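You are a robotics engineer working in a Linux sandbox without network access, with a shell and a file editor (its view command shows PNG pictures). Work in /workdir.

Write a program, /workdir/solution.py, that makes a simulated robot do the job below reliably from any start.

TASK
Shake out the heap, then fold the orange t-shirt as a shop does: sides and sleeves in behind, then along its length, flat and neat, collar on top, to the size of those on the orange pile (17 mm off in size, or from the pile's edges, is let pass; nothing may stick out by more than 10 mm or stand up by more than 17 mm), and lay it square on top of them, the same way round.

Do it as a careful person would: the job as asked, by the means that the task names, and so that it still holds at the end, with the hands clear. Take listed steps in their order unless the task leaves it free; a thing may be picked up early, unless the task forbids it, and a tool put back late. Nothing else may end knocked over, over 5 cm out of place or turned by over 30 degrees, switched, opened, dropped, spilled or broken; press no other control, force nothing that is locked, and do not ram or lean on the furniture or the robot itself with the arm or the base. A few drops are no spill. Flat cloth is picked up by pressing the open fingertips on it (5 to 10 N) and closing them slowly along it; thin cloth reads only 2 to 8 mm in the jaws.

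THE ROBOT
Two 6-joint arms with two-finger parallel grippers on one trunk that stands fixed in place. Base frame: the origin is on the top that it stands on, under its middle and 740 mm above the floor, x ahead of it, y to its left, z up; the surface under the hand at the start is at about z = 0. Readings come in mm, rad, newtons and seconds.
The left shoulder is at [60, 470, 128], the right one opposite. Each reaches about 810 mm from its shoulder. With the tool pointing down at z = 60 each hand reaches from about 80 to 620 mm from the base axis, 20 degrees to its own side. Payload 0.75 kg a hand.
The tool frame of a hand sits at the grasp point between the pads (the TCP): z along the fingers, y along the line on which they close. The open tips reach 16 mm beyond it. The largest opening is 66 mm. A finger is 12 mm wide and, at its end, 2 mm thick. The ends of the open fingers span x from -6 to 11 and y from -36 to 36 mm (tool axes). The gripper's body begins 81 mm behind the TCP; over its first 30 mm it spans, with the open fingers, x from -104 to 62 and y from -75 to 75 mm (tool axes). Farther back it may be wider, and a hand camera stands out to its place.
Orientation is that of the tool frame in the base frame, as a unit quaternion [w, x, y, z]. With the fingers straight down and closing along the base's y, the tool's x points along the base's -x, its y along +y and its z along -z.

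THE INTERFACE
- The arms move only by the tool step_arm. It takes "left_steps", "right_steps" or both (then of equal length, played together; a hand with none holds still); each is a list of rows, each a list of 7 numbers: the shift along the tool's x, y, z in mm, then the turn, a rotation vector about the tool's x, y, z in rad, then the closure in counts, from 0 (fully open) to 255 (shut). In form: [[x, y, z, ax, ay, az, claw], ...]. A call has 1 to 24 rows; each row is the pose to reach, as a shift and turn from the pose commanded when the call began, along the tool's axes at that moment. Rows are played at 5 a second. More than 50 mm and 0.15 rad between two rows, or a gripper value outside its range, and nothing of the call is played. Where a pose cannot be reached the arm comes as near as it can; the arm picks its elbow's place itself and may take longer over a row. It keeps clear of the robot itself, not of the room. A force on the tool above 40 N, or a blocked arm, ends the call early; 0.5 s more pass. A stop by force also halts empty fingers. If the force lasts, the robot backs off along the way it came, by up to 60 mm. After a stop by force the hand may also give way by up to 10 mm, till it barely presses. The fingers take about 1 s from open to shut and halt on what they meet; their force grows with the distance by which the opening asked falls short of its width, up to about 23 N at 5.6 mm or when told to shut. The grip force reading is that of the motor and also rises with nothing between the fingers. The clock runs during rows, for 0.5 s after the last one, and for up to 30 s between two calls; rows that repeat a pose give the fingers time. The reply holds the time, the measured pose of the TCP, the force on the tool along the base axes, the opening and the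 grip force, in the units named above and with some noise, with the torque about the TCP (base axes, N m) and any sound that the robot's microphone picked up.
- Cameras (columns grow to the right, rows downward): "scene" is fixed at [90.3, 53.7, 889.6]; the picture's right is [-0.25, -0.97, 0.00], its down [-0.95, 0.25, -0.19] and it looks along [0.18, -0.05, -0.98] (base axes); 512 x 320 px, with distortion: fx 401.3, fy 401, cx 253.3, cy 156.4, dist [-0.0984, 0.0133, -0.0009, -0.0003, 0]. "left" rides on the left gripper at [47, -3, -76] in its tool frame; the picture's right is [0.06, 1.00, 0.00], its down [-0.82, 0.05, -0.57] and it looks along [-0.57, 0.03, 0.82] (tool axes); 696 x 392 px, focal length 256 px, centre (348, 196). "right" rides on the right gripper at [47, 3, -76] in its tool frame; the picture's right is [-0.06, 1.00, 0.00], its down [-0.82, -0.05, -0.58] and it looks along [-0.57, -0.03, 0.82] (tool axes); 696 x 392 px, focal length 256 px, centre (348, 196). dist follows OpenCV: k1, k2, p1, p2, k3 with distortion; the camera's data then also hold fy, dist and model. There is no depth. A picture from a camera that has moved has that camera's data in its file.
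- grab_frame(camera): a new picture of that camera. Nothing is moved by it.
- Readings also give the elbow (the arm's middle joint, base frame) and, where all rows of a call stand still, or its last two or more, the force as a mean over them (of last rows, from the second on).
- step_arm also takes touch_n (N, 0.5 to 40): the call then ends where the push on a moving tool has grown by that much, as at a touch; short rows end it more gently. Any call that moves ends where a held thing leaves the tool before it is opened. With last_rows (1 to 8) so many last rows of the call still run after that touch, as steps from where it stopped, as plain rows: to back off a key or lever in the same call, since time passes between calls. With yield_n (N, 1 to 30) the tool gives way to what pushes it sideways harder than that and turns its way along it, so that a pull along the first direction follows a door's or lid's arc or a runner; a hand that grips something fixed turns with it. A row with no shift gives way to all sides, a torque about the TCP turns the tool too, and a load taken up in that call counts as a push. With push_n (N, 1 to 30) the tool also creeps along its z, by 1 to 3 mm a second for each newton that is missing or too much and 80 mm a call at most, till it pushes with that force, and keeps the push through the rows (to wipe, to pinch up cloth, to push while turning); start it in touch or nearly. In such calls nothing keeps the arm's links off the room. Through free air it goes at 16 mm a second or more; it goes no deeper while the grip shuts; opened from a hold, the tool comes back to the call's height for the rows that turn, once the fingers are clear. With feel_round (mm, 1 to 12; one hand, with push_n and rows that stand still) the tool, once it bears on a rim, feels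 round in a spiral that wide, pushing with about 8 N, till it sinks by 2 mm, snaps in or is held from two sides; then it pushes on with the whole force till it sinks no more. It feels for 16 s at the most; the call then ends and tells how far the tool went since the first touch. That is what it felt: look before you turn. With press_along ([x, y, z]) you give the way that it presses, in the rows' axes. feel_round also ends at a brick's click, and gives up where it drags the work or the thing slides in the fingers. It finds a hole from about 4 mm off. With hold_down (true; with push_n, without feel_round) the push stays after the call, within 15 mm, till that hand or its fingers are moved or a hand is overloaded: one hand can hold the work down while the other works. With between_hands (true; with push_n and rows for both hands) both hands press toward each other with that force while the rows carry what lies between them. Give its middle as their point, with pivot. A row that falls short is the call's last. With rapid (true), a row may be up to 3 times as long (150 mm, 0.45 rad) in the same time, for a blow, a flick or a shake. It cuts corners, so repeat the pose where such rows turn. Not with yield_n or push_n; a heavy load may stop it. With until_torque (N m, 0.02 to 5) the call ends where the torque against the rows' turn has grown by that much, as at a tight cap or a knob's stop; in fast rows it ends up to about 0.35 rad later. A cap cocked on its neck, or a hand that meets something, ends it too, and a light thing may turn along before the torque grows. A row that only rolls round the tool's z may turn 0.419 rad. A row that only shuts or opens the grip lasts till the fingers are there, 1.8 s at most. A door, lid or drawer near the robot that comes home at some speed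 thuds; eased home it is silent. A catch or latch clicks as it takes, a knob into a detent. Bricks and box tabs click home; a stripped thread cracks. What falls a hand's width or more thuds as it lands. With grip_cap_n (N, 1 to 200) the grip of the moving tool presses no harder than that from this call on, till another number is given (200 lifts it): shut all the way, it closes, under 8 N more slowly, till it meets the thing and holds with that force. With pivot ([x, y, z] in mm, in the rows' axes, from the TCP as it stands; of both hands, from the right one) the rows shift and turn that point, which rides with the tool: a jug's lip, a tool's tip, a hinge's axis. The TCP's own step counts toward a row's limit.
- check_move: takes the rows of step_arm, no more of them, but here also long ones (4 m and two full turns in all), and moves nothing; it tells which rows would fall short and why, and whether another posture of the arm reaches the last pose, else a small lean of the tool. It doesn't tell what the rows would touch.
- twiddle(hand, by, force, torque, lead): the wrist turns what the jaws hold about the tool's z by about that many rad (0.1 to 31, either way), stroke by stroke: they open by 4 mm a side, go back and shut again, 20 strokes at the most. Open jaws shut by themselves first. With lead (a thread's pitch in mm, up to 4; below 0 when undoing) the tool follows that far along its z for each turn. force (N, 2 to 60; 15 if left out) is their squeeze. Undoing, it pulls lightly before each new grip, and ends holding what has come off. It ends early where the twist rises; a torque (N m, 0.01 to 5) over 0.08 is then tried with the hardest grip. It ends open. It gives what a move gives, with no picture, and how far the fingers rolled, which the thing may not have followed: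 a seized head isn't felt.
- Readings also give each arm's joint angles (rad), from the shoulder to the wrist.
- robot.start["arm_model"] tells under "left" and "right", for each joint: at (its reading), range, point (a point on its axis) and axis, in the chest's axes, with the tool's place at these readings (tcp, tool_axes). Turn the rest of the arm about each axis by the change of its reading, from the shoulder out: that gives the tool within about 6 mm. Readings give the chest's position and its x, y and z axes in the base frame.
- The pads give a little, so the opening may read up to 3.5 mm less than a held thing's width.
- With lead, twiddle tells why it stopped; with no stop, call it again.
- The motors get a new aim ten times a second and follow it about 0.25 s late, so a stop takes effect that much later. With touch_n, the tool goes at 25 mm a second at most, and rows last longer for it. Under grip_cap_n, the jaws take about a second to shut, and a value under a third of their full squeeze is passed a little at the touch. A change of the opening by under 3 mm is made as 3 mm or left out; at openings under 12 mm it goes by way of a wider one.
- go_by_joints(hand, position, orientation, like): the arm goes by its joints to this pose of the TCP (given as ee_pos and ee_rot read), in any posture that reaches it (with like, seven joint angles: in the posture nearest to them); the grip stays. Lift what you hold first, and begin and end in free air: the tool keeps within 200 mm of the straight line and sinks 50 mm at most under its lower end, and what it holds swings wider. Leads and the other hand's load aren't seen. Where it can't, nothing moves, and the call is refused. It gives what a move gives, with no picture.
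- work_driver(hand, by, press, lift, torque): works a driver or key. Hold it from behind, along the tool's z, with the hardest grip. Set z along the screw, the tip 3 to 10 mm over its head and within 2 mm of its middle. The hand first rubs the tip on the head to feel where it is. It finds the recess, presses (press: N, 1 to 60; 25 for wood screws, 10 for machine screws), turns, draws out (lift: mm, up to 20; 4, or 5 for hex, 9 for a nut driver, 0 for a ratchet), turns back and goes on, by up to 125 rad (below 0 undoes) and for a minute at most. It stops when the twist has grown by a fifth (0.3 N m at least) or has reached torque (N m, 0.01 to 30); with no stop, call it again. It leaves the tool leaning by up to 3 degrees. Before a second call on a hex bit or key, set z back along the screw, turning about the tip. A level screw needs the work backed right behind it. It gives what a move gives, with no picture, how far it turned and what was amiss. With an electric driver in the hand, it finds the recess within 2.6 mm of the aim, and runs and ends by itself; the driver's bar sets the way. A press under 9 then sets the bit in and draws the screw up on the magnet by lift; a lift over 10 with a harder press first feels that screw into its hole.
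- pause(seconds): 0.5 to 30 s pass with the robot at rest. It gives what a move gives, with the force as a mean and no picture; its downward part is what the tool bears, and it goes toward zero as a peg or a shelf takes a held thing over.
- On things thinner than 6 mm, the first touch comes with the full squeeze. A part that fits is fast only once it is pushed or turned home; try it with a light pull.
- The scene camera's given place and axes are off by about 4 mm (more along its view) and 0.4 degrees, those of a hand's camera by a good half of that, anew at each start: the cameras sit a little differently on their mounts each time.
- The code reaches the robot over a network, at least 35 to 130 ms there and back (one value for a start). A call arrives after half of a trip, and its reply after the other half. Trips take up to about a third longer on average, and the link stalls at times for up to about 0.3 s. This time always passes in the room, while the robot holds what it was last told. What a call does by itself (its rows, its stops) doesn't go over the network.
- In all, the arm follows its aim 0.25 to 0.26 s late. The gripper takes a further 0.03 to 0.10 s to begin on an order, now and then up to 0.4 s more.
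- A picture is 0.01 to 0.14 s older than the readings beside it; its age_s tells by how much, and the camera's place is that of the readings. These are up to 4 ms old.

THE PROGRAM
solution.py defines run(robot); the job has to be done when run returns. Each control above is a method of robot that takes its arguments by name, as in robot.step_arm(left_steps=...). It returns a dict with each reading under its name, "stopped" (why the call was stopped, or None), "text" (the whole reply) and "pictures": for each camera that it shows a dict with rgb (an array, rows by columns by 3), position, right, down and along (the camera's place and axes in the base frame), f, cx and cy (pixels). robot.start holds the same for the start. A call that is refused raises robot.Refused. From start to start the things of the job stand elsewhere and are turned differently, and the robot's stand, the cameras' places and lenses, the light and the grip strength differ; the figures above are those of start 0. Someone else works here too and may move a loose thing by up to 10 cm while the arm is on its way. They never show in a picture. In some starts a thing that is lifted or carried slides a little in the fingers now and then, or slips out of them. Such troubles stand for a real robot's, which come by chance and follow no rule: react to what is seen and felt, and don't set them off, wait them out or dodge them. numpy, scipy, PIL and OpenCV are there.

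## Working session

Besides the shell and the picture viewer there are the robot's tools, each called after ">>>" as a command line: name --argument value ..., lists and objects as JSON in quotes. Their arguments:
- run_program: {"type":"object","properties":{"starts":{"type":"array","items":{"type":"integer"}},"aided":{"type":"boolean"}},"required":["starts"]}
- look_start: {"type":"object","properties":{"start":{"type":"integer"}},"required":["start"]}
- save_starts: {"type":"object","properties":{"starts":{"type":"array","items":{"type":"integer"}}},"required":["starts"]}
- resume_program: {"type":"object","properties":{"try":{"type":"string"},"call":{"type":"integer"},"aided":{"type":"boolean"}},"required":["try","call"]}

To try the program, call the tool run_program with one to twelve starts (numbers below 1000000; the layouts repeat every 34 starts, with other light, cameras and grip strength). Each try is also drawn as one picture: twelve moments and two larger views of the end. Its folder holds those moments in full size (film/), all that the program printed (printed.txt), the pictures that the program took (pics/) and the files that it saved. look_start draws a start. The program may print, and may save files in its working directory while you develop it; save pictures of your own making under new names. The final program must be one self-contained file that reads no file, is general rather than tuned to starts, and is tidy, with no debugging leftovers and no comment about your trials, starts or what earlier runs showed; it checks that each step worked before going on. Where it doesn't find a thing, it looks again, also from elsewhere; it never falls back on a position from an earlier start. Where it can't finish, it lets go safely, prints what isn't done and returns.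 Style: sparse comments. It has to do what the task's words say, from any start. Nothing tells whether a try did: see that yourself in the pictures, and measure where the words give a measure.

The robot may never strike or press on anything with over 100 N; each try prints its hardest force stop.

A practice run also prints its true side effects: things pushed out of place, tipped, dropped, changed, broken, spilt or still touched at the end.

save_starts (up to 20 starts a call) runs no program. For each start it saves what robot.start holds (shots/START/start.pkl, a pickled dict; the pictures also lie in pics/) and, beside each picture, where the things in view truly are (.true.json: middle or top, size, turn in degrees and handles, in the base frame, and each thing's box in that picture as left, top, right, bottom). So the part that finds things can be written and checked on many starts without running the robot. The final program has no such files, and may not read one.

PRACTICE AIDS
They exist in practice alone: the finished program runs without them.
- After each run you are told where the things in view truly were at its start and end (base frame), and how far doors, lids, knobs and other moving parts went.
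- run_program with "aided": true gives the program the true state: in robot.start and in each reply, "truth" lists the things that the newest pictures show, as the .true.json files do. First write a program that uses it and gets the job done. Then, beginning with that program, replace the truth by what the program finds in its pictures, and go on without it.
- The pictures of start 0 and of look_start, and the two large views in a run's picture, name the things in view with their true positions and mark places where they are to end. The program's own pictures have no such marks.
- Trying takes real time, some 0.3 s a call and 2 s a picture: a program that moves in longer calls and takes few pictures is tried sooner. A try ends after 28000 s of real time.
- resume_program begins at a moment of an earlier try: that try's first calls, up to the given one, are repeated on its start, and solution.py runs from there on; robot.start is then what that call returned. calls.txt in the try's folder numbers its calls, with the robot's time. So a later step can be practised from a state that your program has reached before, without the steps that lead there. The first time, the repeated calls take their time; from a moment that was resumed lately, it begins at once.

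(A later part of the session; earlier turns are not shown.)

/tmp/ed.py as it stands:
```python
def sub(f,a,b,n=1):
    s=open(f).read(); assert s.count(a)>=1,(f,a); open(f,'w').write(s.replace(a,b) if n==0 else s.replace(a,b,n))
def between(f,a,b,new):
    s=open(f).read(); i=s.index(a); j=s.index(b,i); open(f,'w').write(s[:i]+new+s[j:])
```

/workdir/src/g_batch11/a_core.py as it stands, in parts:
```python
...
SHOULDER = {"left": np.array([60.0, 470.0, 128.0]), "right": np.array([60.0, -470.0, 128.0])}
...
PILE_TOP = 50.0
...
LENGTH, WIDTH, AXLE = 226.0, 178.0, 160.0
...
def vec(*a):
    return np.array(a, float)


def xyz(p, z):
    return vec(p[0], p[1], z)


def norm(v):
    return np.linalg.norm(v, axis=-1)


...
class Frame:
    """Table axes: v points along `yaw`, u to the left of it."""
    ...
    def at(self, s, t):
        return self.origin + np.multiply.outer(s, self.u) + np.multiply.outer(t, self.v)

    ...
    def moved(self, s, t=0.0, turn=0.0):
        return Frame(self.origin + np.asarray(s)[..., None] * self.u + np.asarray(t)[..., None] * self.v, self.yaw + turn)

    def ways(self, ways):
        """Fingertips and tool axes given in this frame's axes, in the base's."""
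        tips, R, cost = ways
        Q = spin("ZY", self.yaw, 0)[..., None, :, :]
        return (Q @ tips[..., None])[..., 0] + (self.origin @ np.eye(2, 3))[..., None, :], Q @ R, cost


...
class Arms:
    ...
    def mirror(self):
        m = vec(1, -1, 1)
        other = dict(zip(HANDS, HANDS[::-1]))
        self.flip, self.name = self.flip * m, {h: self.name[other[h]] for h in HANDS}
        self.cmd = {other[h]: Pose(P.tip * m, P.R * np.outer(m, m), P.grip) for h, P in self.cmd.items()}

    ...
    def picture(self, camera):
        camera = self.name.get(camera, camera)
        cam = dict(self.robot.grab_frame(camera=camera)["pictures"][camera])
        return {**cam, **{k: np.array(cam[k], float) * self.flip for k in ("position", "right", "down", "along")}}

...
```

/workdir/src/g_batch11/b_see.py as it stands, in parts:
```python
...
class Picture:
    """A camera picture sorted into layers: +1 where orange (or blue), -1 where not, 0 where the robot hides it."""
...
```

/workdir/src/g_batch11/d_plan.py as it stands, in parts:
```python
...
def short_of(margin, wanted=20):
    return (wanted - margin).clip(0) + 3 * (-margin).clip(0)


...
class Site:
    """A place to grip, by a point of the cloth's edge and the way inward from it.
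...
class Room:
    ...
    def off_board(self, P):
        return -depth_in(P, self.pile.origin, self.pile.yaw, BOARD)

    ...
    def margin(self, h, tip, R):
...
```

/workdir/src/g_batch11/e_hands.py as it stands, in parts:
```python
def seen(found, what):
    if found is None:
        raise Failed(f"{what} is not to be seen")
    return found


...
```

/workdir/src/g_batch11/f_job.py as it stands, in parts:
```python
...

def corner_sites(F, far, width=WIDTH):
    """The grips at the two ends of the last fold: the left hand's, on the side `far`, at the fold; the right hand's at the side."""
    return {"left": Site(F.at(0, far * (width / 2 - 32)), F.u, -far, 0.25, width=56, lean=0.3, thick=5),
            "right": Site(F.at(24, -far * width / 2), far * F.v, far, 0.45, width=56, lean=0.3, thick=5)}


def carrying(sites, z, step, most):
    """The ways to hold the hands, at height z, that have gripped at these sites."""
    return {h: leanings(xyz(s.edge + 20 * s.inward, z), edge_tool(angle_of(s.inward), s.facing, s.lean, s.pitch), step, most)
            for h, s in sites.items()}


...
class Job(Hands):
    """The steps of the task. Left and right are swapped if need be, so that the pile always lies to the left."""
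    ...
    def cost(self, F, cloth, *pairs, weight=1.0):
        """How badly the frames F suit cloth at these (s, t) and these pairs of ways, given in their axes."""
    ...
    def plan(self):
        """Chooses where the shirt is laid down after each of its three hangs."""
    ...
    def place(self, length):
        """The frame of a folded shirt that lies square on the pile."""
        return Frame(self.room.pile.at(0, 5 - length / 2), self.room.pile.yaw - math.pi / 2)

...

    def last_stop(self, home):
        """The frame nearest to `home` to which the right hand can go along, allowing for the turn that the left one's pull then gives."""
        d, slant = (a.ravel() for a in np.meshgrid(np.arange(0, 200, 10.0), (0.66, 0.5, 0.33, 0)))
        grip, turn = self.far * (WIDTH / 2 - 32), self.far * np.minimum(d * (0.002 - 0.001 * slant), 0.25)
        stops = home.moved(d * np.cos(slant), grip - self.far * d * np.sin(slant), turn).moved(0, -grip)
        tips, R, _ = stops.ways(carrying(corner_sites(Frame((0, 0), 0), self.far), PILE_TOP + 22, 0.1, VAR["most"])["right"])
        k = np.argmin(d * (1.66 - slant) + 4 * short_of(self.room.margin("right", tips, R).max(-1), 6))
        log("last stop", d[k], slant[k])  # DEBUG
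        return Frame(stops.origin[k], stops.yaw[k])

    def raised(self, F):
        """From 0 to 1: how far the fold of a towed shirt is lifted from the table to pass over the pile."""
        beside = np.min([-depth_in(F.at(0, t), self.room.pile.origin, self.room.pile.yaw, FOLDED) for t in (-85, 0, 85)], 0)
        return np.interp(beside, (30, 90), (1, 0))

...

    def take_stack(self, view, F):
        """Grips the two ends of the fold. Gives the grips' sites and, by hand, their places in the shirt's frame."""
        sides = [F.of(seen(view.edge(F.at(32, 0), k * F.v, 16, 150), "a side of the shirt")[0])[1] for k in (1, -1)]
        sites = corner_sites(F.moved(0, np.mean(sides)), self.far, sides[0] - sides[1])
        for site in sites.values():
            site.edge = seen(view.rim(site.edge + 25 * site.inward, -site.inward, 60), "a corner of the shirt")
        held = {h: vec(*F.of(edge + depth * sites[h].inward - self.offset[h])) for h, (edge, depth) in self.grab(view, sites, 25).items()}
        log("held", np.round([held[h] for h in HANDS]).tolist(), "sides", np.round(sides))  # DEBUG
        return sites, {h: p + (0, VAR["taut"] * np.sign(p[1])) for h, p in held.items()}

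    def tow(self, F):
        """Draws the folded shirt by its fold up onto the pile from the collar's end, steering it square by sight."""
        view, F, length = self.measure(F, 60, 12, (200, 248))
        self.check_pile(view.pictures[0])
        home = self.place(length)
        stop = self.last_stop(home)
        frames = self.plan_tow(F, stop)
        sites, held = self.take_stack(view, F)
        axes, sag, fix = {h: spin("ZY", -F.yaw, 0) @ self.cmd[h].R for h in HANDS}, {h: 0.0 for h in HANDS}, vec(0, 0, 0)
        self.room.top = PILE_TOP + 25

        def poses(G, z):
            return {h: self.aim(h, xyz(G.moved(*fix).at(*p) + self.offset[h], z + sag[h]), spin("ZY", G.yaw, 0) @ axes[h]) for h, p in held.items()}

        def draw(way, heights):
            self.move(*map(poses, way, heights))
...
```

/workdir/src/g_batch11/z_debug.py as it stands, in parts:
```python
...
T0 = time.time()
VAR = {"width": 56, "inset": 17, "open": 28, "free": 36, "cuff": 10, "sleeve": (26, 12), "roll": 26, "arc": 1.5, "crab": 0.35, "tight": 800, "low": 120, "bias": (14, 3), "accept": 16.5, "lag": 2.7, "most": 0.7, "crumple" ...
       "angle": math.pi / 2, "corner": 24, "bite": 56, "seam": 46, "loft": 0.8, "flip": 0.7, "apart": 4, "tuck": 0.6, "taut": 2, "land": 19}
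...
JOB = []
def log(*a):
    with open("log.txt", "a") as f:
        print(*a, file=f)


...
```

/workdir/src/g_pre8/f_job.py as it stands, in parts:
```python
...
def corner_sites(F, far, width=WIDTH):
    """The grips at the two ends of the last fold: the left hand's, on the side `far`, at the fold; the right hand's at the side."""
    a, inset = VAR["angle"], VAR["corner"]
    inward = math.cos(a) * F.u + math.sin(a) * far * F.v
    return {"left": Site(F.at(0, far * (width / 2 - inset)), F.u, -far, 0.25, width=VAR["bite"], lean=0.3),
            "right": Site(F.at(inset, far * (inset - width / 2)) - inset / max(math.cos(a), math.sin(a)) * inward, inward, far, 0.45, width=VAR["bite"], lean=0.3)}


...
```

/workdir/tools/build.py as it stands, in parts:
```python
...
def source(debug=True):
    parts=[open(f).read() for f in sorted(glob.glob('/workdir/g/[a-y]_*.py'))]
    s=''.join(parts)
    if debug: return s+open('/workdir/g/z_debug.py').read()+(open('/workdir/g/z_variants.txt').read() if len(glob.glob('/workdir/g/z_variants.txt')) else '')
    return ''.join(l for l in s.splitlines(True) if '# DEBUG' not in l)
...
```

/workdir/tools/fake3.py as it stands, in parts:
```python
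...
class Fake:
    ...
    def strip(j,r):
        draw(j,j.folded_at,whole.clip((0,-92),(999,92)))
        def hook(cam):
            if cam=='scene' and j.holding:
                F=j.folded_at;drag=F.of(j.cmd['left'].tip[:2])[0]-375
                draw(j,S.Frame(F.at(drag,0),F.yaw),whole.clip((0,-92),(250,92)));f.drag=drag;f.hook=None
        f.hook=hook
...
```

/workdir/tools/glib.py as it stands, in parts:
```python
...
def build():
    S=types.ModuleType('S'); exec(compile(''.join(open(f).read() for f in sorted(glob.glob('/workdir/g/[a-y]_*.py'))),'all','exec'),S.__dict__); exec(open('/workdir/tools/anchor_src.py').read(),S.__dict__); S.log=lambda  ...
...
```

```bash
cd /workdir && cat g/e_hands.py; cat tools/plans.py; cat tools/build.py; cat tools/variants.py
```

```text
def seen(found, what):
    if found is None:
        raise Failed(f"{what} is not to be seen")
    return found


class Hands(Arms):
    """Takes hold of cloth, carries it and lets it go."""

    def __init__(self, robot):
        super().__init__(robot)
        self.room, self.holding, self.handled, self.laid = Room(), set(), False, False
        self.aim = self.room.aim
        # Where each hand's readings put a point, less where the scene camera puts it.
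        self.offset = {h: vec(0, 0) for h in HANDS}

    def move(self, *legs, **options):
        """Plays the legs; where an arm falls short, it goes on with those that follow."""
        legs = [self.room.apart(leg) for leg in legs]

        def distance(leg):
            return max(norm(self.tip(h) - leg[h].tip) for h in HANDS if h in leg)

        for attempt in range(3):
            arrived = self.go(*legs, **options)
            if any(self.opening(h) < 1.2 for h in self.holding):
                raise Failed("the shirt slipped out of a hand")
            if arrived or distance(legs[-1]) < 15:
                return
            if attempt and self.now["stopped"]:
                break
            legs = legs[np.argmin([distance(leg) for leg in legs]) + 1:] or legs[-1:]
        if distance(legs[-1]) > 30:
            raise Failed("an arm did not get where it should")

    def travel(self, poses, *then):
        """Goes through free air, each hand swinging round its shoulder and rolling the way that its wrist can."""
        n = 2 + int(max(norm(P.tip - self.cmd[h].tip) for h, P in poses.items()) / 90)
        legs = [{} for _ in range(n - 1)]
        for h, P in poses.items():
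            ends = []
            for Q in (self.cmd[h], P):
                out = (Q.tip - SHOULDER[h])[:2]
                yaw = angle_of(out) + wrap(math.atan2(-Q.R[1, 0] - Q.R[0, 1], Q.R[1, 1] - Q.R[0, 0]) - angle_of(out))
                ends.append((vec(angle_of(out), norm(out), yaw), Pose(Q.tip, spin("ZY", -yaw, 0) @ Q.R, Q.grip)))
            (a, A), (b, B) = ends
            for k, leg in enumerate(legs, 1):
                (bearing, radius, yaw), M = a + (b - a) * k / n, A.toward(B, k / n)
                z = max(M.tip[2], min(190, 100 + 50 * min(k, n - k))) if n > 4 else M.tip[2]
                leg[h] = self.room.clear(h, Pose(xyz(SHOULDER[h][:2] + radius * heading(bearing), z), spin("ZY", yaw, 0) @ M.R, P.grip))
        self.move(*legs, poses, *then)

    def park(self, hands=HANDS):
        poses = {h: Pose((300, 530 * SIDE[h], 250), tool(-0.9 * SIDE[h]), OPEN) for h in hands}
        poses = {h: P for h, P in poses.items() if norm(self.cmd[h].tip - P.tip) > 5}
        if poses:
            self.travel(poses)

    def settle(self, tips, tries=1):
        """Brings the fingertips as they are read to these places."""
        for attempt in range(tries):
            if attempt and all(norm((p - self.tip(h))[:2]) < 4 for h, p in tips.items()):
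                break
            poses = {h: self.aim(h, self.cmd[h].tip + np.clip(p - self.tip(h), -30, 30), self.cmd[h].R) for h, p in tips.items()}
            self.go({**self.room.apart(poses), "n": 2})

    def hover(self, poses, height=24):
        legs = [{h: P.but(by=(0, 0, z)) for h, P in poses.items()} for z in (height + 20, height)]
        if any(norm(self.cmd[h].tip - P.tip) > 90 for h, P in poses.items()):
            self.travel({h: self.aim(h, P.tip + (0, 0, 110), P.R, P.grip) for h, P in poses.items()}, *legs)
        else:
            self.move(*legs)
        # A press leaves the arm's aim at an unknown height, so take it anew from the readings.
        for h in poses:
            self.cmd[h] = self.cmd[h].but(by=(0, 0, self.tip(h)[2] - 3 - self.cmd[h].tip[2]))

    def locate(self, h, view, site, first):
        """Where the hand's own camera puts the site's edge point."""
        close = Map([Picture(self.picture(h))], view.z, view.half)
        if first:
            self.offset[h] = shift_between(view, close, site.edge, self.offset[h] / 2)
        edge, n = site.edge + self.offset[h], site.inward
        rim = close.edge(edge + 22 * n, -n, 8, 60)
        log("    align", h, np.round(self.offset[h]), "rim", rim and round((rim[0] - edge) @ n, 1))  # DEBUG
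        return rim[0] if rim and abs((rim[0] - edge) @ n) < (6 if first else 30) else edge

    def press_and_shut(self, poses, force):
        """Presses the open fingertips down at these poses and shuts them slowly along what they rest on."""
        options, above = {"push_n": force}, {}
        for h, P in poses.items():
            up = P.R[:, 2] / P.R[2, 2]
            if len(poses) == 1:
                up, options["press_along"] = vec(0, 0, 1), -self.cmd[h].R[2]
            above[h] = P.but(by=13 * up + xyz(np.clip(self.cmd[h].tip - self.tip(h), -6, 6), 0))
        legs = [{**above, "n": 2}, {**above, "n": 6}]
        for k in range(1, 10):
            t = min(k / 7, 1)
            legs.append({h: P.but(by=t * vec(0, 0, -33 * (1 - P.grip / SHUT) * abs(P.R[2, 1])) + 0.8 * (-1) ** k * P.R[:, 0],
                                  grip=P.grip + t * (SHUT - P.grip)) for h, P in above.items()})
        if not self.go(*legs, **options):
            self.go({**{h: self.cmd[h].but(grip=SHUT, by=(0, 0, -6)) for h in poses}, "n": 2})

    def grab(self, view, sites, lift=30, force=5):
        """Grips at the sites and lifts. Gives, by hand, the edge point beside the tips and how far inside it they shut."""
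        todo, grips = dict(sites), {}
        for attempt in range(3):
            ways = {h: todo[h].ways() if h in todo else leanings(self.cmd[h].tip, self.cmd[h].R, most=0) for h in sites}
            if self.room.strain(ways).min() > 150:
                raise Failed("the cloth lies out of reach")
            poses = {h: P.but(grip=counts(todo[h].width)) for h, P in self.room.best(ways).items() if h in todo}
            self.hover({h: P.but(by=xyz(self.offset[h], 0)) for h, P in poses.items()})
            edges = {h: self.locate(h, view, s, attempt == 0) if view else s.edge + self.offset[h] for h, s in todo.items()}
            self.press_and_shut({h: P.but(by=xyz(edges[h] - todo[h].edge, 0)) for h, P in poses.items()}, force + attempt)
            for h, s in todo.items():
                depth = (self.tip(h)[:2] - edges[h]) @ s.inward
                grips[h] = self.tip(h)[:2] - depth * s.inward, depth
            self.go({h: within_reach(h, Pose(xyz(self.cmd[h].tip, s.z + lift), self.cmd[h].R)) for h, s in todo.items()})
            for h in todo:  # DEBUG
                self.picture(h)  # DEBUG
                log("GRIP", h, "op", self.opening(h), "in", round(grips[h][1]), "side", round((grips[h][0] - edges[h]) @ left_of(todo[h].inward)))  # DEBUG
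            self.holding |= {h for h, s in todo.items() if self.opening(h) >= (s.thick if attempt < 2 else 1.2)}
            todo = {h: s for h, s in todo.items() if h not in self.holding}
            if not todo:
                return grips
            for h, s in todo.items():
                s.width, s.depth, s.lean = min(s.width + 6, 64), s.depth + (12 if self.opening(h) >= 1.2 else 4), (0.3, 0.0, 0.0)[attempt]
                if s.facing:
                    along = left_of(s.inward)
                    s.edge = s.edge + 8 * np.sign((corner(view, s.edge, 45) - s.edge) @ along) * along
            partly = [h for h in todo if self.opening(h) >= 1.2]
            if partly:
                self.move({h: self.cmd[h].but(by=(0, 0, 14 - lift)) for h in partly})
                self.release({h: -todo[h].inward for h in partly})
        raise Failed("the fingers did not get the cloth")

    def release(self, outward, width=32, back=32):
        """Opens the jaws, the lower finger staying where it is, and draws them out level."""
        self.holding -= set(outward)
        opened = {h: self.cmd[h].but(grip=counts(width), by=xyz(3 * d, 0) + 0.4 * width * self.cmd[h].R[2, 1] * self.cmd[h].R[:, 1])
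                  for h, d in outward.items()}
        clear = {}
        for h, P in opened.items():
            tip = P.tip + xyz(back * outward[h], 10)
            if self.room.off_board(tip[:2]) < 22:
                tip[2] = max(tip[2], np.interp(self.room.off_board(tip[:2]), (0, 22), (72, 35)))
            clear[h] = self.aim(h, tip, P.R, P.grip)
        self.go({**opened, "n": 2}, self.room.apart({**clear, "n": 3}))
        self.rise(outward)

    def let_go(self, hands):
        self.holding -= set(hands)
        self.go({**{h: self.cmd[h].but(grip=OPEN, by=(0, 0, 3)) for h in hands}, "n": 2})
        self.rise(hands)

    def brace(self, hands):
        """Raises the aims by as much as the arms would sink at their next move."""
        sink = {h: norm((self.cmd[h].tip - SHOULDER[h])[:2]) / 29 + self.tip(h)[2] - self.cmd[h].tip[2] for h in hands}
        self.go({h: self.cmd[h].but(by=(0, 0, max(z, 0))) for h, z in sink.items()})

    def rise(self, hands):
        up = {}
        for h in hands:
            P = self.cmd[h]
            out = (P.tip - SHOULDER[h])[:2]
            up[h] = self.aim(h, P.tip + xyz(unit(out) * np.interp(norm(out), (120, 170, 700, 770), (50, 0, 0, -60)), 90), P.R, P.grip)
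        self.go(self.room.apart(up))

    def shake(self, *shifts):
        top = {h: self.cmd[h] for h in HANDS}
        self.move(*[{h: P.but(by=by) for h, P in top.items()} for by in (*shifts, (0, 0, 0), (0, 0, 0))], rapid=True)

    def span(self):
        return (self.tip("left") - self.tip("right")) * (1, 1, 0)

    def stretch(self, limit, step):
        """Draws the hands apart until they stay behind their aim as the cloth pulls; gives the distance that it allows."""
        def widen(by):
            self.move({h: self.cmd[h].but(by=SIDE[h] * by / 2 * unit(self.span())) for h in HANDS})
            return by

        apart, least = norm((self.cmd["left"].tip - self.cmd["right"].tip)[:2]), math.inf
        while apart < limit - 1:
            apart += widen(min(30 if least == math.inf else step, limit - apart))
            behind = apart - norm(self.span())
            log("    stretch", round(apart), round(behind, 1), self.opening("left"), self.opening("right"))  # DEBUG
            if behind > least + VAR["lag"]:
                return apart + widen(-16)
            least = min(least, behind)
        return apart
# planning only: plans.py "VAR overrides" [layouts]
import sys,pickle,os; sys.path.insert(0,'/workdir/tools')
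import numpy as np,cv2,types,build,glib,fake3
from mont import mont
def one(a):
    n,var=a;os.makedirs(f'/tmp/fk/{n}',exist_ok=True);os.chdir(f'/tmp/fk/{n}');open('log.txt','w').close()
    S=types.ModuleType('S');exec(compile(build.source(),'all','exec'),S.__dict__);S.VAR.update(var)
    f=fake3.Fake(n,S);f.cloth=[];j=S.Job(f);S.JOB[:]=j,0;p=f.pile
    if p.origin[1]<0: j.mirror();p=S.Frame(p.origin*(1,-1),-p.yaw)
    j.room.pile,j.room.limit,j.room.wall=p.moved(0,-4),f.limit,f.wall;j.scene=S.Picture(j.picture('scene'))
    c=f'/tmp/fk/{n}/plan.pkl'
    if os.path.exists(c) and not var.get('replan'): j.spread_at,j.folded_at=(S.Frame(*x) for x in pickle.load(open(c,'rb')))
    else: j.plan();pickle.dump([(F.origin,F.yaw) for F in (j.spread_at,j.folded_at)],open(c,'wb'))
    F=j.folded_at;drags=np.arange(110,271,20);drag=drags[j.third_costs(S.Frame(F.origin[None],S.vec(F.yaw)),drags).argmin()]
    G=F.moved(drag+183,0,np.pi);home=j.place(228);stop=j.last_stop(home);j.plan_tow(G,stop)
    fake3.plot(S,f,n)
    return f"{n} {p.origin.round()} {F.origin.round()} {F.yaw:.2f} sh {S.norm(F.at(405,-75)):.0f} st {S.norm(F.at(drag+205,-90)):.0f} drag {drag} "+' '.join(l.strip() for l in open('log.txt') if l.startswith(('last','tow')))
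if __name__=='__main__':
    from multiprocessing import Pool
    var=eval('dict('+sys.argv[1]+')');ns=[int(a) for a in sys.argv[2:]] or list(range(34))
    with Pool(2) as p:
        for r in p.imap(one,[(n,var) for n in ns]): print(r)
    mont([cv2.imread(f'/tmp/fk/{n}/plan.png') for n in ns],6,'/workdir/view/a.png',['']*len(ns))
import glob,sys,re
def source(debug=True):
    parts=[open(f).read() for f in sorted(glob.glob('/workdir/g/[a-y]_*.py'))]
    s=''.join(parts)
    if debug: return s+open('/workdir/g/z_debug.py').read()+(open('/workdir/g/z_variants.txt').read() if len(glob.glob('/workdir/g/z_variants.txt')) else '')
    return ''.join(l for l in s.splitlines(True) if '# DEBUG' not in l)
if __name__=='__main__':
    open('/workdir/solution.py','w').write(source('final' not in sys.argv))
import sys,pickle,numpy as np
# variants.py "{start:{...},...}"
V=eval(sys.argv[1]);ids={}
for k,n in enumerate(V):
    ids[int(np.asarray(pickle.load(open(f'/workdir/shots/{n}/start.pkl','rb'))['pictures']['scene']['position']).dot([7,13,29]))]=k
assert len(ids)==len(V)
open('/workdir/g/z_variants.txt','w').write(f'VARIANTS = {list(V.values())}\nIDS = {ids}\n')
```

```bash
cd /workdir && cp -r g src/g_batch11b 2>/dev/null; : > g/z_variants.txt; cat tools/ed.py; cat > /tmp/pl2.py <<'E'
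import sys,pickle,os; sys.path.insert(0,'/workdir/tools')
import numpy as np,cv2,types,build,glib,fake3
def one(a):
    n,var=a;os.makedirs(f'/tmp/fk/{n}',exist_ok=True);os.chdir(f'/tmp/fk/{n}');open('log.txt','w').close()
    S=types.ModuleType('S');exec(compile(build.source(),'all','exec'),S.__dict__);S.VAR.update(var)
    f=fake3.Fake(n,S);f.cloth=[];j=S.Job(f);S.JOB[:]=j,0;p=f.pile
    if p.origin[1]<0: j.mirror();p=S.Frame(p.origin*(1,-1),-p.yaw)
    j.room.pile,j.room.limit,j.room.wall=p.moved(0,-4),f.limit,f.wall;j.scene=S.Picture(j.picture('scene'))
    j.plan();F=j.spread_at;G=j.folded_at
    d=S.norm(S.xyz(F.at(0,-140),14)-S.SHOULDER['left'])
    return f"{n} pile {p.origin.round()} {p.yaw:.2f} lim {f.limit:.0f} {f.wall} spread {F.origin.round()} {F.yaw:.2f} Lreach {d:.0f} nearsh-board {j.room.off_board(F.at(430,-58)):.0f} {j.room.off_board(F.at(430,58)):.0f} {j.room.off_board(F.at(385,150)):.0f} fold {G.origin.round()} {G.yaw:.2f} "+' '.join(l.strip() for l in open('log.txt') if 'place' in l).replace('place','').replace('  ',' ')
if __name__=='__main__':
    from multiprocessing import Pool
    var=eval('dict('+sys.argv[1]+')');ns=[int(a) for a in sys.argv[2:]] or list(range(34))
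    with Pool(2) as p:
        for r in p.imap(one,[(n,var) for n in ns]): print(r)
E
time OMP_NUM_THREADS=1 python3 /tmp/pl2.py "" 
```

```text
def sub(f,a,b,n=1):
    s=open(f).read(); assert s.count(a)>=1,(f,a); open(f,'w').write(s.replace(a,b) if n==0 else s.replace(a,b,n))
def between(f,a,b,new):
    s=open(f).read(); i=s.index(a); j=s.index(b,i); open(f,'w').write(s[:i]+new+s[j:])
0 pile [ 99. 257.] 0.09 lim 646 True spread [ 252. -340.] -0.10 Lreach 806 nearsh-board 60 130 232 fold [ 338. -332.] 0.10  [ 215. -150.] 0.3 cost 0 [ 252. -340.] -0.1 cost 10 [ 338. -332.] 0.1 cost 71
1 pile [345. 298.] 2.81 lim 562 False spread [ 252. -340.] -0.10 Lreach 806 nearsh-board 113 87 114 fold [ 338. -332.] 0.10  [ 215. -150.] 0.3 cost 0 [ 252. -340.] -0.1 cost 10 [ 338. -332.] 0.1 cost 71
2 pile [ 20. 252.] 0.05 lim 598 True spread [ 252. -340.] -0.10 Lreach 806 nearsh-board 91 201 301 fold [ 288. -318.] 0.10  [ 165. -150.] 0.3 cost 4 [ 252. -340.] -0.1 cost 10 [ 288. -318.] 0.1 cost 80
3 pile [150. 202.] -0.12 lim 742 True spread [ 252. -372.] -0.10 Lreach 837 nearsh-board 14 84 185 fold [ 402. -350.] 0.37  [ 215. -150.] 0.3 cost 0 [ 252. -372.] -0.1 cost 13 [ 402. -350.] 0.37 cost 78
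4 pile [ -7. 217.] -0.30 lim 550 True spread [ 270. -358.] -0.10 Lreach 825 nearsh-board 156 270 369 fold [ 270. -300.] 0.10  [ 133. -150.] 0.3 cost 8 [ 270. -358.] -0.1 cost 11 [ 270. -300.] 0.1 cost 108
5 pile [341. 236.] 3.60 lim 552 False spread [ 252. -340.] -0.10 Lreach 806 nearsh-board 20 28 115 fold [ 334. -400.] 0.16  [ 215. -150.] 0.1 cost 6 [ 252. -340.] -0.1 cost 10 [ 334. -400.] 0.16 cost 79
6 pile [314. 333.] 3.05 lim 542 False spread [ 252. -340.] -0.10 Lreach 806 nearsh-board 130 132 178 fold [ 306. -300.] 0.03  [ 215. -150.] 0.3 cost 0 [ 252. -340.] -0.1 cost 10 [ 306. -300.] 0.03 cost 77
7 pile [315. 154.] 3.02 lim 504 False spread [ 220. -404.] -0.10 Lreach 868 nearsh-board 22 19 62 fold [ 334. -418.] 0.23  [ 183. -250.] 0.3 cost 13 [ 220. -404.] -0.1 cost 27 [ 334. -418.] 0.23 cost 106
8 pile [-40. 235.] -0.00 lim 548 True spread [ 252. -340.] -0.10 Lreach 806 nearsh-board 144 259 356 fold [ 270. -300.] 0.10  [ 115. -150.] 0.3 cost 8 [ 252. -340.] -0.1 cost 10 [ 270. -300.] 0.1 cost 105
9 pile [ 78. 217.] 0.02 lim 690 True spread [ 270. -358.] -0.10 Lreach 825 nearsh-board 49 160 259 fold [ 352. -336.] 0.17  [ 215. -150.] 0.3 cost 0 [ 270. -358.] -0.1 cost 11 [ 352. -336.] 0.17 cost 76
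10 pile [120. 252.] 0.07 lim 742 True spread [ 270. -358.] -0.10 Lreach 825 nearsh-board 70 135 237 fold [ 338. -332.] 0.10  [ 215. -150.] 0.3 cost 0 [ 270. -358.] -0.1 cost 11 [ 338. -332.] 0.1 cost 71
11 pile [181. 209.] 0.07 lim 752 True spread [ 270. -354.] -0.03 Lreach 831 nearsh-board 19 34 132 fold [ 402. -350.] 0.37  [ 215. -168.] 0.24 cost 4 [ 270. -354.] -0.03 cost 13 [ 402. -350.] 0.37 cost 78
12 pile [321. 254.] 3.23 lim 556 False spread [ 252. -340.] -0.10 Lreach 806 nearsh-board 37 59 120 fold [ 338. -332.] 0.10  [ 215. -150.] 0.3 cost 0 [ 252. -340.] -0.1 cost 10 [ 338. -332.] 0.1 cost 71
13 pile [324. 267.] 3.33 lim 560 False spread [ 252. -340.] -0.10 Lreach 806 nearsh-board 39 72 142 fold [ 338. -332.] 0.10  [ 215. -150.] 0.3 cost 0 [ 252. -340.] -0.1 cost 10 [ 338. -332.] 0.1 cost 71
14 pile [190. 245.] -0.14 lim 742 True spread [ 220. -340.] -0.16 Lreach 796 nearsh-board 29 52 154 fold [ 338. -350.] 0.10  [ 215. -168.] 0.24 cost 4 [ 220. -340.] -0.16 cost 12 [ 338. -350.] 0.1 cost 81
15 pile [252. 191.] 3.44 lim 514 False spread [ 238. -390.] -0.10 Lreach 855 nearsh-board 18 62 139 fold [ 334. -400.] 0.16  [ 215. -168.] 0.17 cost 7 [ 238. -390.] -0.1 cost 17 [ 334. -400.] 0.16 cost 86
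16 pile [ 89. 270.] 0.10 lim 698 True spread [ 252. -340.] -0.10 Lreach 806 nearsh-board 76 146 248 fold [ 388. -264.] 0.24  [ 215. -150.] 0.3 cost 0 [ 252. -340.] -0.1 cost 10 [ 388. -264.] 0.24 cost 69
17 pile [164. 238.] 0.45 lim 742 True spread [ 270. -372.] -0.10 Lreach 839 nearsh-board 83 145 232 fold [ 338. -332.] 0.10  [ 215. -150.] 0.3 cost 0 [ 270. -372.] -0.1 cost 13 [ 338. -332.] 0.1 cost 71
18 pile [ -3. 210.] -0.10 lim 534 True spread [ 256. -372.] -0.10 Lreach 838 nearsh-board 123 238 335 fold [ 270. -300.] 0.10  [ 115. -150.] 0.3 cost 8 [ 256. -372.] -0.1 cost 13 [ 270. -300.] 0.1 cost 124
19 pile [  6. 219.] -0.16 lim 598 True spread [ 238. -340.] -0.23 Lreach 787 nearsh-board 154 270 359 fold [ 288. -300.] 0.10  [ 165. -150.] 0.3 cost 4 [ 238. -340.] -0.23 cost 14 [ 288. -300.] 0.1 cost 79
20 pile [351. 309.] 3.18 lim 552 False spread [ 252. -340.] -0.10 Lreach 806 nearsh-board 96 112 169 fold [ 338. -332.] 0.10  [ 215. -150.] 0.3 cost 0 [ 252. -340.] -0.1 cost 10 [ 338. -332.] 0.1 cost 72
21 pile [309. 376.] 3.49 lim 554 False spread [ 252. -340.] -0.10 Lreach 806 nearsh-board 129 176 257 fold [ 306. -300.] 0.03  [ 215. -150.] 0.3 cost 0 [ 252. -340.] -0.1 cost 10 [ 306. -300.] 0.03 cost 76
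22 pile [331. 136.] 2.91 lim 554 False spread [ 184. -440.] -0.24 Lreach 884 nearsh-board 49 50 96 fold [ 338. -432.] 0.23  [ 183. -250.] 0.3 cost 14 [ 184. -440.] -0.24 cost 32 [ 338. -432.] 0.23 cost 113
23 pile [-40. 250.] -0.00 lim 546 True spread [ 252. -340.] -0.10 Lreach 806 nearsh-board 147 262 360 fold [ 270. -300.] 0.10  [ 115. -150.] 0.3 cost 8 [ 252. -340.] -0.1 cost 13 [ 270. -300.] 0.1 cost 112
24 pile [-96. 222.] -0.31 lim 496 True spread [ 188. -304.] -0.16 Lreach 760 nearsh-board 173 288 386 fold [ 238. -300.] 0.10  [ 79. -150.] 0.24 cost 13 [ 188. -304.] -0.16 cost 14 [ 238. -300.] 0.1 cost 164
25 pile [-85. 200.] -0.00 lim 532 True spread [ 206. -322.] -0.16 Lreach 778 nearsh-board 166 281 368 fold [ 252. -300.] 0.10  [ 115. -150.] 0.3 cost 9 [ 206. -322.] -0.16 cost 13 [ 252. -300.] 0.1 cost 123
26 pile [ 33. 202.] 0.10 lim 650 True spread [ 270. -354.] -0.10 Lreach 821 nearsh-board 78 193 291 fold [ 338. -332.] 0.10  [ 215. -150.] 0.3 cost 0 [ 270. -354.] -0.1 cost 11 [ 338. -332.] 0.1 cost 71
27 pile [-70. 235.] 0.09 lim 540 True spread [ 252. -340.] -0.10 Lreach 806 nearsh-board 166 282 379 fold [ 270. -300.] 0.10  [ 115. -150.] 0.3 cost 8 [ 252. -340.] -0.1 cost 10 [ 270. -300.] 0.1 cost 114
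28 pile [351. 392.] 3.25 lim 548 False spread [ 252. -340.] -0.10 Lreach 806 nearsh-board 170 193 256 fold [ 306. -300.] 0.03  [ 215. -150.] 0.3 cost 0 [ 252. -340.] -0.1 cost 10 [ 306. -300.] 0.03 cost 76
29 pile [ 46. 238.] -0.14 lim 606 True spread [ 252. -340.] -0.10 Lreach 806 nearsh-board 73 189 286 fold [ 302. -350.] 0.10  [ 183. -150.] 0.3 cost 3 [ 252. -340.] -0.1 cost 10 [ 302. -350.] 0.1 cost 83
30 pile [327. 384.] 3.12 lim 552 False spread [ 252. -340.] -0.10 Lreach 806 nearsh-board 177 186 239 fold [ 306. -300.] 0.03  [ 215. -150.] 0.3 cost 0 [ 252. -340.] -0.1 cost 10 [ 306. -300.] 0.03 cost 76
31 pile [199. 219.] -0.33 lim 760 True spread [ 284. -372.] -0.03 Lreach 850 nearsh-board 23 64 166 fold [ 402. -350.] 0.37  [ 215. -150.] 0.24 cost 3 [ 284. -372.] -0.03 cost 23 [ 402. -350.] 0.37 cost 85
32 pile [351. 156.] 2.71 lim 558 False spread [ 220. -404.] -0.10 Lreach 868 nearsh-board 61 23 35 fold [ 352. -418.] 0.23  [ 183. -214.] 0.3 cost 13 [ 220. -404.] -0.1 cost 29 [ 352. -418.] 0.23 cost 97
33 pile [-23. 249.] -0.05 lim 594 True spread [ 252. -340.] -0.10 Lreach 806 nearsh-board 135 250 347 fold [ 288. -300.] 0.10  [ 165. -150.] 0.3 cost 4 [ 252. -340.] -0.1 cost 10 [ 288. -300.] 0.1 cost 79
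real	0m33.103s
user	1m1.131s
sys	0m2.675s
```

```bash
cd /workdir && python3 - <<'E'
import sys; sys.path.insert(0,'tools')
from ed import *
f='g/f_job.py'
between(f,"        self.spread_at = self.room.place(","        self.folded_at =",'''        self.spread_at = self.room.place(lambda F: self.cost(
            F, far_half + [(345, -150), (395, -58), (450, 91), (-30, 140), (60, -130), (300, -215)], line, {"right": Site(vec(136, 0), Y, 1)})
            + np.interp(norm(F.at(0, -136) - SHOULDER["left"][:2]), (750, 795, 1000), (0, 5, 170))
            + 0.4 * (norm(F.at(480, 136) - SHOULDER["right"][:2]) - 700).clip(0), vec(270, -340), -0.1)
''')
E
time OMP_NUM_THREADS=1 python3 /tmp/pl2.py "" 0 3 5 7 15 22 32 31 17 18 24 11| cut -c1-220
```

```text
0 pile [ 99. 257.] 0.09 lim 646 True spread [ 234. -340.] -0.17 Lreach 795 nearsh-board 61 144 246 fold [ 338. -332.] 0.10  [ 215. -150.] 0.3 cost 0 [ 234. -340.] -0.17 cost 12 [ 338. -332.] 0.1 cost 71
3 pile [150. 202.] -0.12 lim 742 True spread [ 234. -340.] -0.17 Lreach 795 nearsh-board -20 92 185 fold [ 402. -350.] 0.37  [ 215. -150.] 0.3 cost 0 [ 234. -340.] -0.17 cost 12 [ 402. -350.] 0.37 cost 78
5 pile [341. 236.] 3.60 lim 552 False spread [ 234. -340.] -0.17 Lreach 795 nearsh-board 9 41 131 fold [ 334. -400.] 0.16  [ 215. -150.] 0.1 cost 6 [ 234. -340.] -0.17 cost 12 [ 334. -400.] 0.16 cost 79
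7 pile [315. 154.] 3.02 lim 504 False spread [ 156. -358.] -0.43 Lreach 779 nearsh-board -15 20 93 fold [ 334. -418.] 0.23  [ 183. -250.] 0.3 cost 13 [ 156. -358.] -0.43 cost 35 [ 334. -418.] 0.23 cost 106
15 pile [252. 191.] 3.44 lim 514 False spread [ 206. -340.] -0.23 Lreach 786 nearsh-board -22 37 122 fold [ 334. -400.] 0.16  [ 215. -168.] 0.17 cost 7 [ 206. -340.] -0.23 cost 18 [ 334. -400.] 0.16 cost 86
22 pile [331. 136.] 2.91 lim 554 False spread [ 152. -372.] -0.43 Lreach 793 nearsh-board -13 11 76 fold [ 338. -432.] 0.23  [ 183. -250.] 0.3 cost 14 [ 152. -372.] -0.43 cost 47 [ 338. -432.] 0.23 cost 113
32 pile [351. 156.] 2.71 lim 558 False spread [ 206. -372.] -0.36 Lreach 801 nearsh-board 0 -8 74 fold [ 352. -418.] 0.23  [ 183. -214.] 0.3 cost 13 [ 206. -372.] -0.36 cost 43 [ 352. -418.] 0.23 cost 97
31 pile [199. 219.] -0.33 lim 760 True spread [ 234. -340.] -0.17 Lreach 795 nearsh-board -13 67 165 fold [ 402. -350.] 0.37  [ 215. -150.] 0.24 cost 3 [ 234. -340.] -0.17 cost 21 [ 402. -350.] 0.37 cost 85
17 pile [164. 238.] 0.45 lim 742 True spread [ 234. -340.] -0.17 Lreach 795 nearsh-board 52 120 211 fold [ 338. -332.] 0.10  [ 215. -150.] 0.3 cost 0 [ 234. -340.] -0.17 cost 12 [ 338. -332.] 0.1 cost 71
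18 pile [ -3. 210.] -0.10 lim 534 True spread [ 206. -322.] -0.23 Lreach 769 nearsh-board 124 239 326 fold [ 270. -300.] 0.10  [ 115. -150.] 0.3 cost 8 [ 206. -322.] -0.23 cost 13 [ 270. -300.] 0.1 cost 124
24 pile [-96. 222.] -0.31 lim 496 True spread [ 170. -308.] -0.30 Lreach 746 nearsh-board 217 333 425 fold [ 238. -300.] 0.10  [ 79. -150.] 0.24 cost 13 [ 170. -308.] -0.3 cost 17 [ 238. -300.] 0.1 cost 164
11 pile [181. 209.] 0.07 lim 752 True spread [ 234. -340.] -0.17 Lreach 795 nearsh-board 5 49 152 fold [ 402. -350.] 0.37  [ 215. -168.] 0.24 cost 4 [ 234. -340.] -0.17 cost 12 [ 402. -350.] 0.37 cost 78
real	0m13.637s
user	0m24.794s
sys	0m1.167s
```

```bash
cd /workdir && python3 - <<'E'
import sys; sys.path.insert(0,'tools')
from ed import *
f='g/f_job.py'
sub(f,"(750, 795, 1000), (0, 5, 170))","(750, 810, 1000), (0, 6, 160)) + 0.3 * (70 - F.at(0, -136)[:, 0]).clip(0)")
sub(f,"def corner_sites(F, far, width=WIDTH):","def corner_sites(F, far, width=WIDTH, inset=32):")
sub(f,"F.at(0, far * (width / 2 - 32)), F.u","F.at(0, far * (width / 2 - inset)), F.u")
between(f,"    def last_stop(self, home):","    def raised(",'''    def last_stop(self, home):
        """The frame nearest to `home` to which the right hand can go along, and how far in from the side the left one grips.

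        The frame allows for the turn that the left hand's pull then gives."""
        d, slant, inset = (a.ravel() for a in np.meshgrid(np.arange(0, 200, 10.0), (0.66, 0.5, 0.33, 0), (32, VAR["mid"])))
        grip = WIDTH / 2 - inset
        turn = 0.0044 * d * (grip / 56 - slant)
        stops = home.moved(d * np.cos(slant), self.far * (grip - d * np.sin(slant)), self.far * turn.clip(0, 0.35)).moved(0, -self.far * grip)
        tips, R, _ = stops.ways(carrying(corner_sites(Frame((0, 0), 0), self.far), PILE_TOP + 22, 0.1, VAR["most"])["right"])
        k = np.argmin(d * (1.66 - slant) + 1.5 * inset + 600 * (turn - 0.15).clip(0) + 4 * short_of(self.room.margin("right", tips, R).max(-1), 6))
        log("last stop", d[k], slant[k], inset[k], round(turn[k], 2))  # DEBUG
        return Frame(stops.origin[k], stops.yaw[k]), inset[k]

''')
sub(f,"def take_stack(self, view, F):","def take_stack(self, view, F, inset):")
sub(f,"self.far, sides[0] - sides[1])","self.far, sides[0] - sides[1], inset)")
sub(f,"        home = self.place(length)\n        stop = self.last_stop(home)","        # A towed shirt comes to lie a little less turned than it is seen.\n        home = self.place(length).moved(0, 0, VAR[\"twist\"])\n        stop, inset = self.last_stop(home)")
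sub(f,"self.take_stack(view, F)","self.take_stack(view, F, inset)")
sub('g/z_debug.py','"bias": (14, 3)','"bias": (14, -1.5), "twist": 0.045, "mid": 58')
sub('tools/plans.py','stop=j.last_stop(home)','stop,_=j.last_stop(home)')
E
(OMP_NUM_THREADS=1 python3 /tmp/pl2.py "" 0 3 5 7 15 22 32 31 17 18 24 25 11 19| cut -c1-220;  OMP_NUM_THREADS=1 python3 tools/plans.py "replan=1" 6 20 21 24 25 27 28 30 8 23 | cut -c1-200)
```

```text
0 pile [ 99. 257.] 0.09 lim 646 True spread [ 252. -340.] -0.10 Lreach 806 nearsh-board 60 130 232 fold [ 338. -332.] 0.10  [ 215. -150.] 0.3 cost 0 [ 252. -340.] -0.1 cost 10 [ 338. -332.] 0.1 cost 71
3 pile [150. 202.] -0.12 lim 742 True spread [ 252. -340.] -0.10 Lreach 806 nearsh-board -18 80 174 fold [ 402. -350.] 0.37  [ 215. -150.] 0.3 cost 0 [ 252. -340.] -0.1 cost 10 [ 402. -350.] 0.37 cost 78
5 pile [341. 236.] 3.60 lim 552 False spread [ 252. -340.] -0.10 Lreach 806 nearsh-board 20 28 115 fold [ 334. -400.] 0.16  [ 215. -150.] 0.1 cost 6 [ 252. -340.] -0.1 cost 10 [ 334. -400.] 0.16 cost 79
7 pile [315. 154.] 3.02 lim 504 False spread [ 170. -390.] -0.37 Lreach 818 nearsh-board 12 40 108 fold [ 334. -418.] 0.23  [ 183. -250.] 0.3 cost 13 [ 170. -390.] -0.37 cost 40 [ 334. -418.] 0.23 cost 106
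15 pile [252. 191.] 3.44 lim 514 False spread [ 234. -358.] -0.10 Lreach 823 nearsh-board -14 31 108 fold [ 334. -400.] 0.16  [ 215. -168.] 0.17 cost 7 [ 234. -358.] -0.1 cost 16 [ 334. -400.] 0.16 cost 86
22 pile [331. 136.] 2.91 lim 554 False spread [ 188. -390.] -0.43 Lreach 810 nearsh-board -3 20 102 fold [ 338. -432.] 0.23  [ 183. -250.] 0.3 cost 14 [ 188. -390.] -0.43 cost 45 [ 338. -432.] 0.23 cost 113
32 pile [351. 156.] 2.71 lim 558 False spread [ 202. -390.] -0.37 Lreach 817 nearsh-board 18 10 90 fold [ 352. -418.] 0.23  [ 183. -214.] 0.3 cost 13 [ 202. -390.] -0.37 cost 41 [ 352. -418.] 0.23 cost 97
31 pile [199. 219.] -0.33 lim 760 True spread [ 270. -340.] -0.10 Lreach 807 nearsh-board -15 71 171 fold [ 402. -350.] 0.37  [ 215. -150.] 0.24 cost 3 [ 270. -340.] -0.1 cost 18 [ 402. -350.] 0.37 cost 85
17 pile [164. 238.] 0.45 lim 742 True spread [ 252. -340.] -0.10 Lreach 806 nearsh-board 47 108 196 fold [ 338. -332.] 0.10  [ 215. -150.] 0.3 cost 0 [ 252. -340.] -0.1 cost 10 [ 338. -332.] 0.1 cost 71
18 pile [ -3. 210.] -0.10 lim 534 True spread [ 256. -340.] -0.10 Lreach 806 nearsh-board 119 235 328 fold [ 270. -300.] 0.10  [ 115. -150.] 0.3 cost 8 [ 256. -340.] -0.1 cost 10 [ 270. -300.] 0.1 cost 124
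24 pile [-96. 222.] -0.31 lim 496 True spread [ 220. -358.] -0.10 Lreach 822 nearsh-board 196 309 409 fold [ 238. -300.] 0.10  [ 79. -150.] 0.24 cost 13 [ 220. -358.] -0.1 cost 22 [ 238. -300.] 0.1 cost 164
25 pile [-85. 200.] -0.00 lim 532 True spread [ 256. -340.] -0.10 Lreach 806 nearsh-board 190 306 397 fold [ 252. -300.] 0.10  [ 115. -150.] 0.3 cost 9 [ 256. -340.] -0.1 cost 10 [ 252. -300.] 0.1 cost 123
11 pile [181. 209.] 0.07 lim 752 True spread [ 252. -340.] -0.10 Lreach 806 nearsh-board 4 35 138 fold [ 402. -350.] 0.37  [ 215. -168.] 0.24 cost 4 [ 252. -340.] -0.1 cost 10 [ 402. -350.] 0.37 cost 78
19 pile [  6. 219.] -0.16 lim 598 True spread [ 252. -340.] -0.10 Lreach 806 nearsh-board 112 228 322 fold [ 288. -300.] 0.10  [ 165. -150.] 0.3 cost 4 [ 252. -340.] -0.1 cost 10 [ 288. -300.] 0.1 cost 79
6 [314. 333.] [ 306. -300.] 0.03 sh 242 st 217 drag 170 last stop 20.0 0.66 32 0.03 tow run 75 lead 60 axle 96.0 via [-240    0] cost 142 strain 29 askew 0.0 radius 67
20 [351. 309.] [ 338. -332.] 0.10 sh 232 st 215 drag 190 last stop 20.0 0.66 32 0.03 tow run 50 lead 140 axle 160.0 via [-240  -60] cost 106 strain 35 askew 0.0 radius 24
21 [309. 376.] [ 306. -300.] 0.03 sh 242 st 217 drag 170 last stop 110.0 0.66 32 0.17 tow run 75 lead 140 axle 160.0 via [-60 -60] cost 88 strain 20 askew 0.0 radius 35
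24 [-96. 222.] [ 238. -300.] 0.10 sh 156 st 121 drag 150 last stop 120.0 0.33 58 0.12 tow run 125 lead 60 axle 160.0 via [ 60 -60] cost 39 strain 28 askew 0.0 radius 71
25 [-85. 200.] [ 252. -300.] 0.10 sh 167 st 134 drag 150 last stop 70.0 0.33 58 0.07 tow run 200 lead 140 axle 160.0 via [60  0] cost 53 strain 0 askew 0.0 radius 52
27 [-70. 235.] [ 270. -300.] 0.10 sh 182 st 152 drag 150 last stop 40.0 0.66 32 0.06 tow run 125 lead 140 axle 160.0 via [240 180] cost 58 strain 10 askew 0.0 radius 47
28 [351. 392.] [ 306. -300.] 0.03 sh 242 st 217 drag 170 last stop 110.0 0.66 32 0.17 tow run 25 lead 140 axle 160.0 via [-240    0] cost 95 strain 30 askew 0.0 radius 25
30 [327. 384.] [ 306. -300.] 0.03 sh 242 st 217 drag 170 last stop 90.0 0.66 32 0.14 tow run 75 lead 140 axle 96.0 via [-180 -120] cost 134 strain 24 askew 0.0 radius 65
8 [-40. 235.] [ 270. -300.] 0.10 sh 182 st 152 drag 150 last stop 20.0 0.66 32 0.03 tow run 125 lead 140 axle 160.0 via [  60 -120] cost 60 strain 10 askew 0.0 radius 105
23 [-40. 250.] [ 270. -300.] 0.10 sh 182 st 152 drag 150 last stop 20.0 0.66 32 0.03 tow run 50 lead 140 axle 160.0 via [120   0] cost 61 strain 10 askew 0.0 radius 192
```

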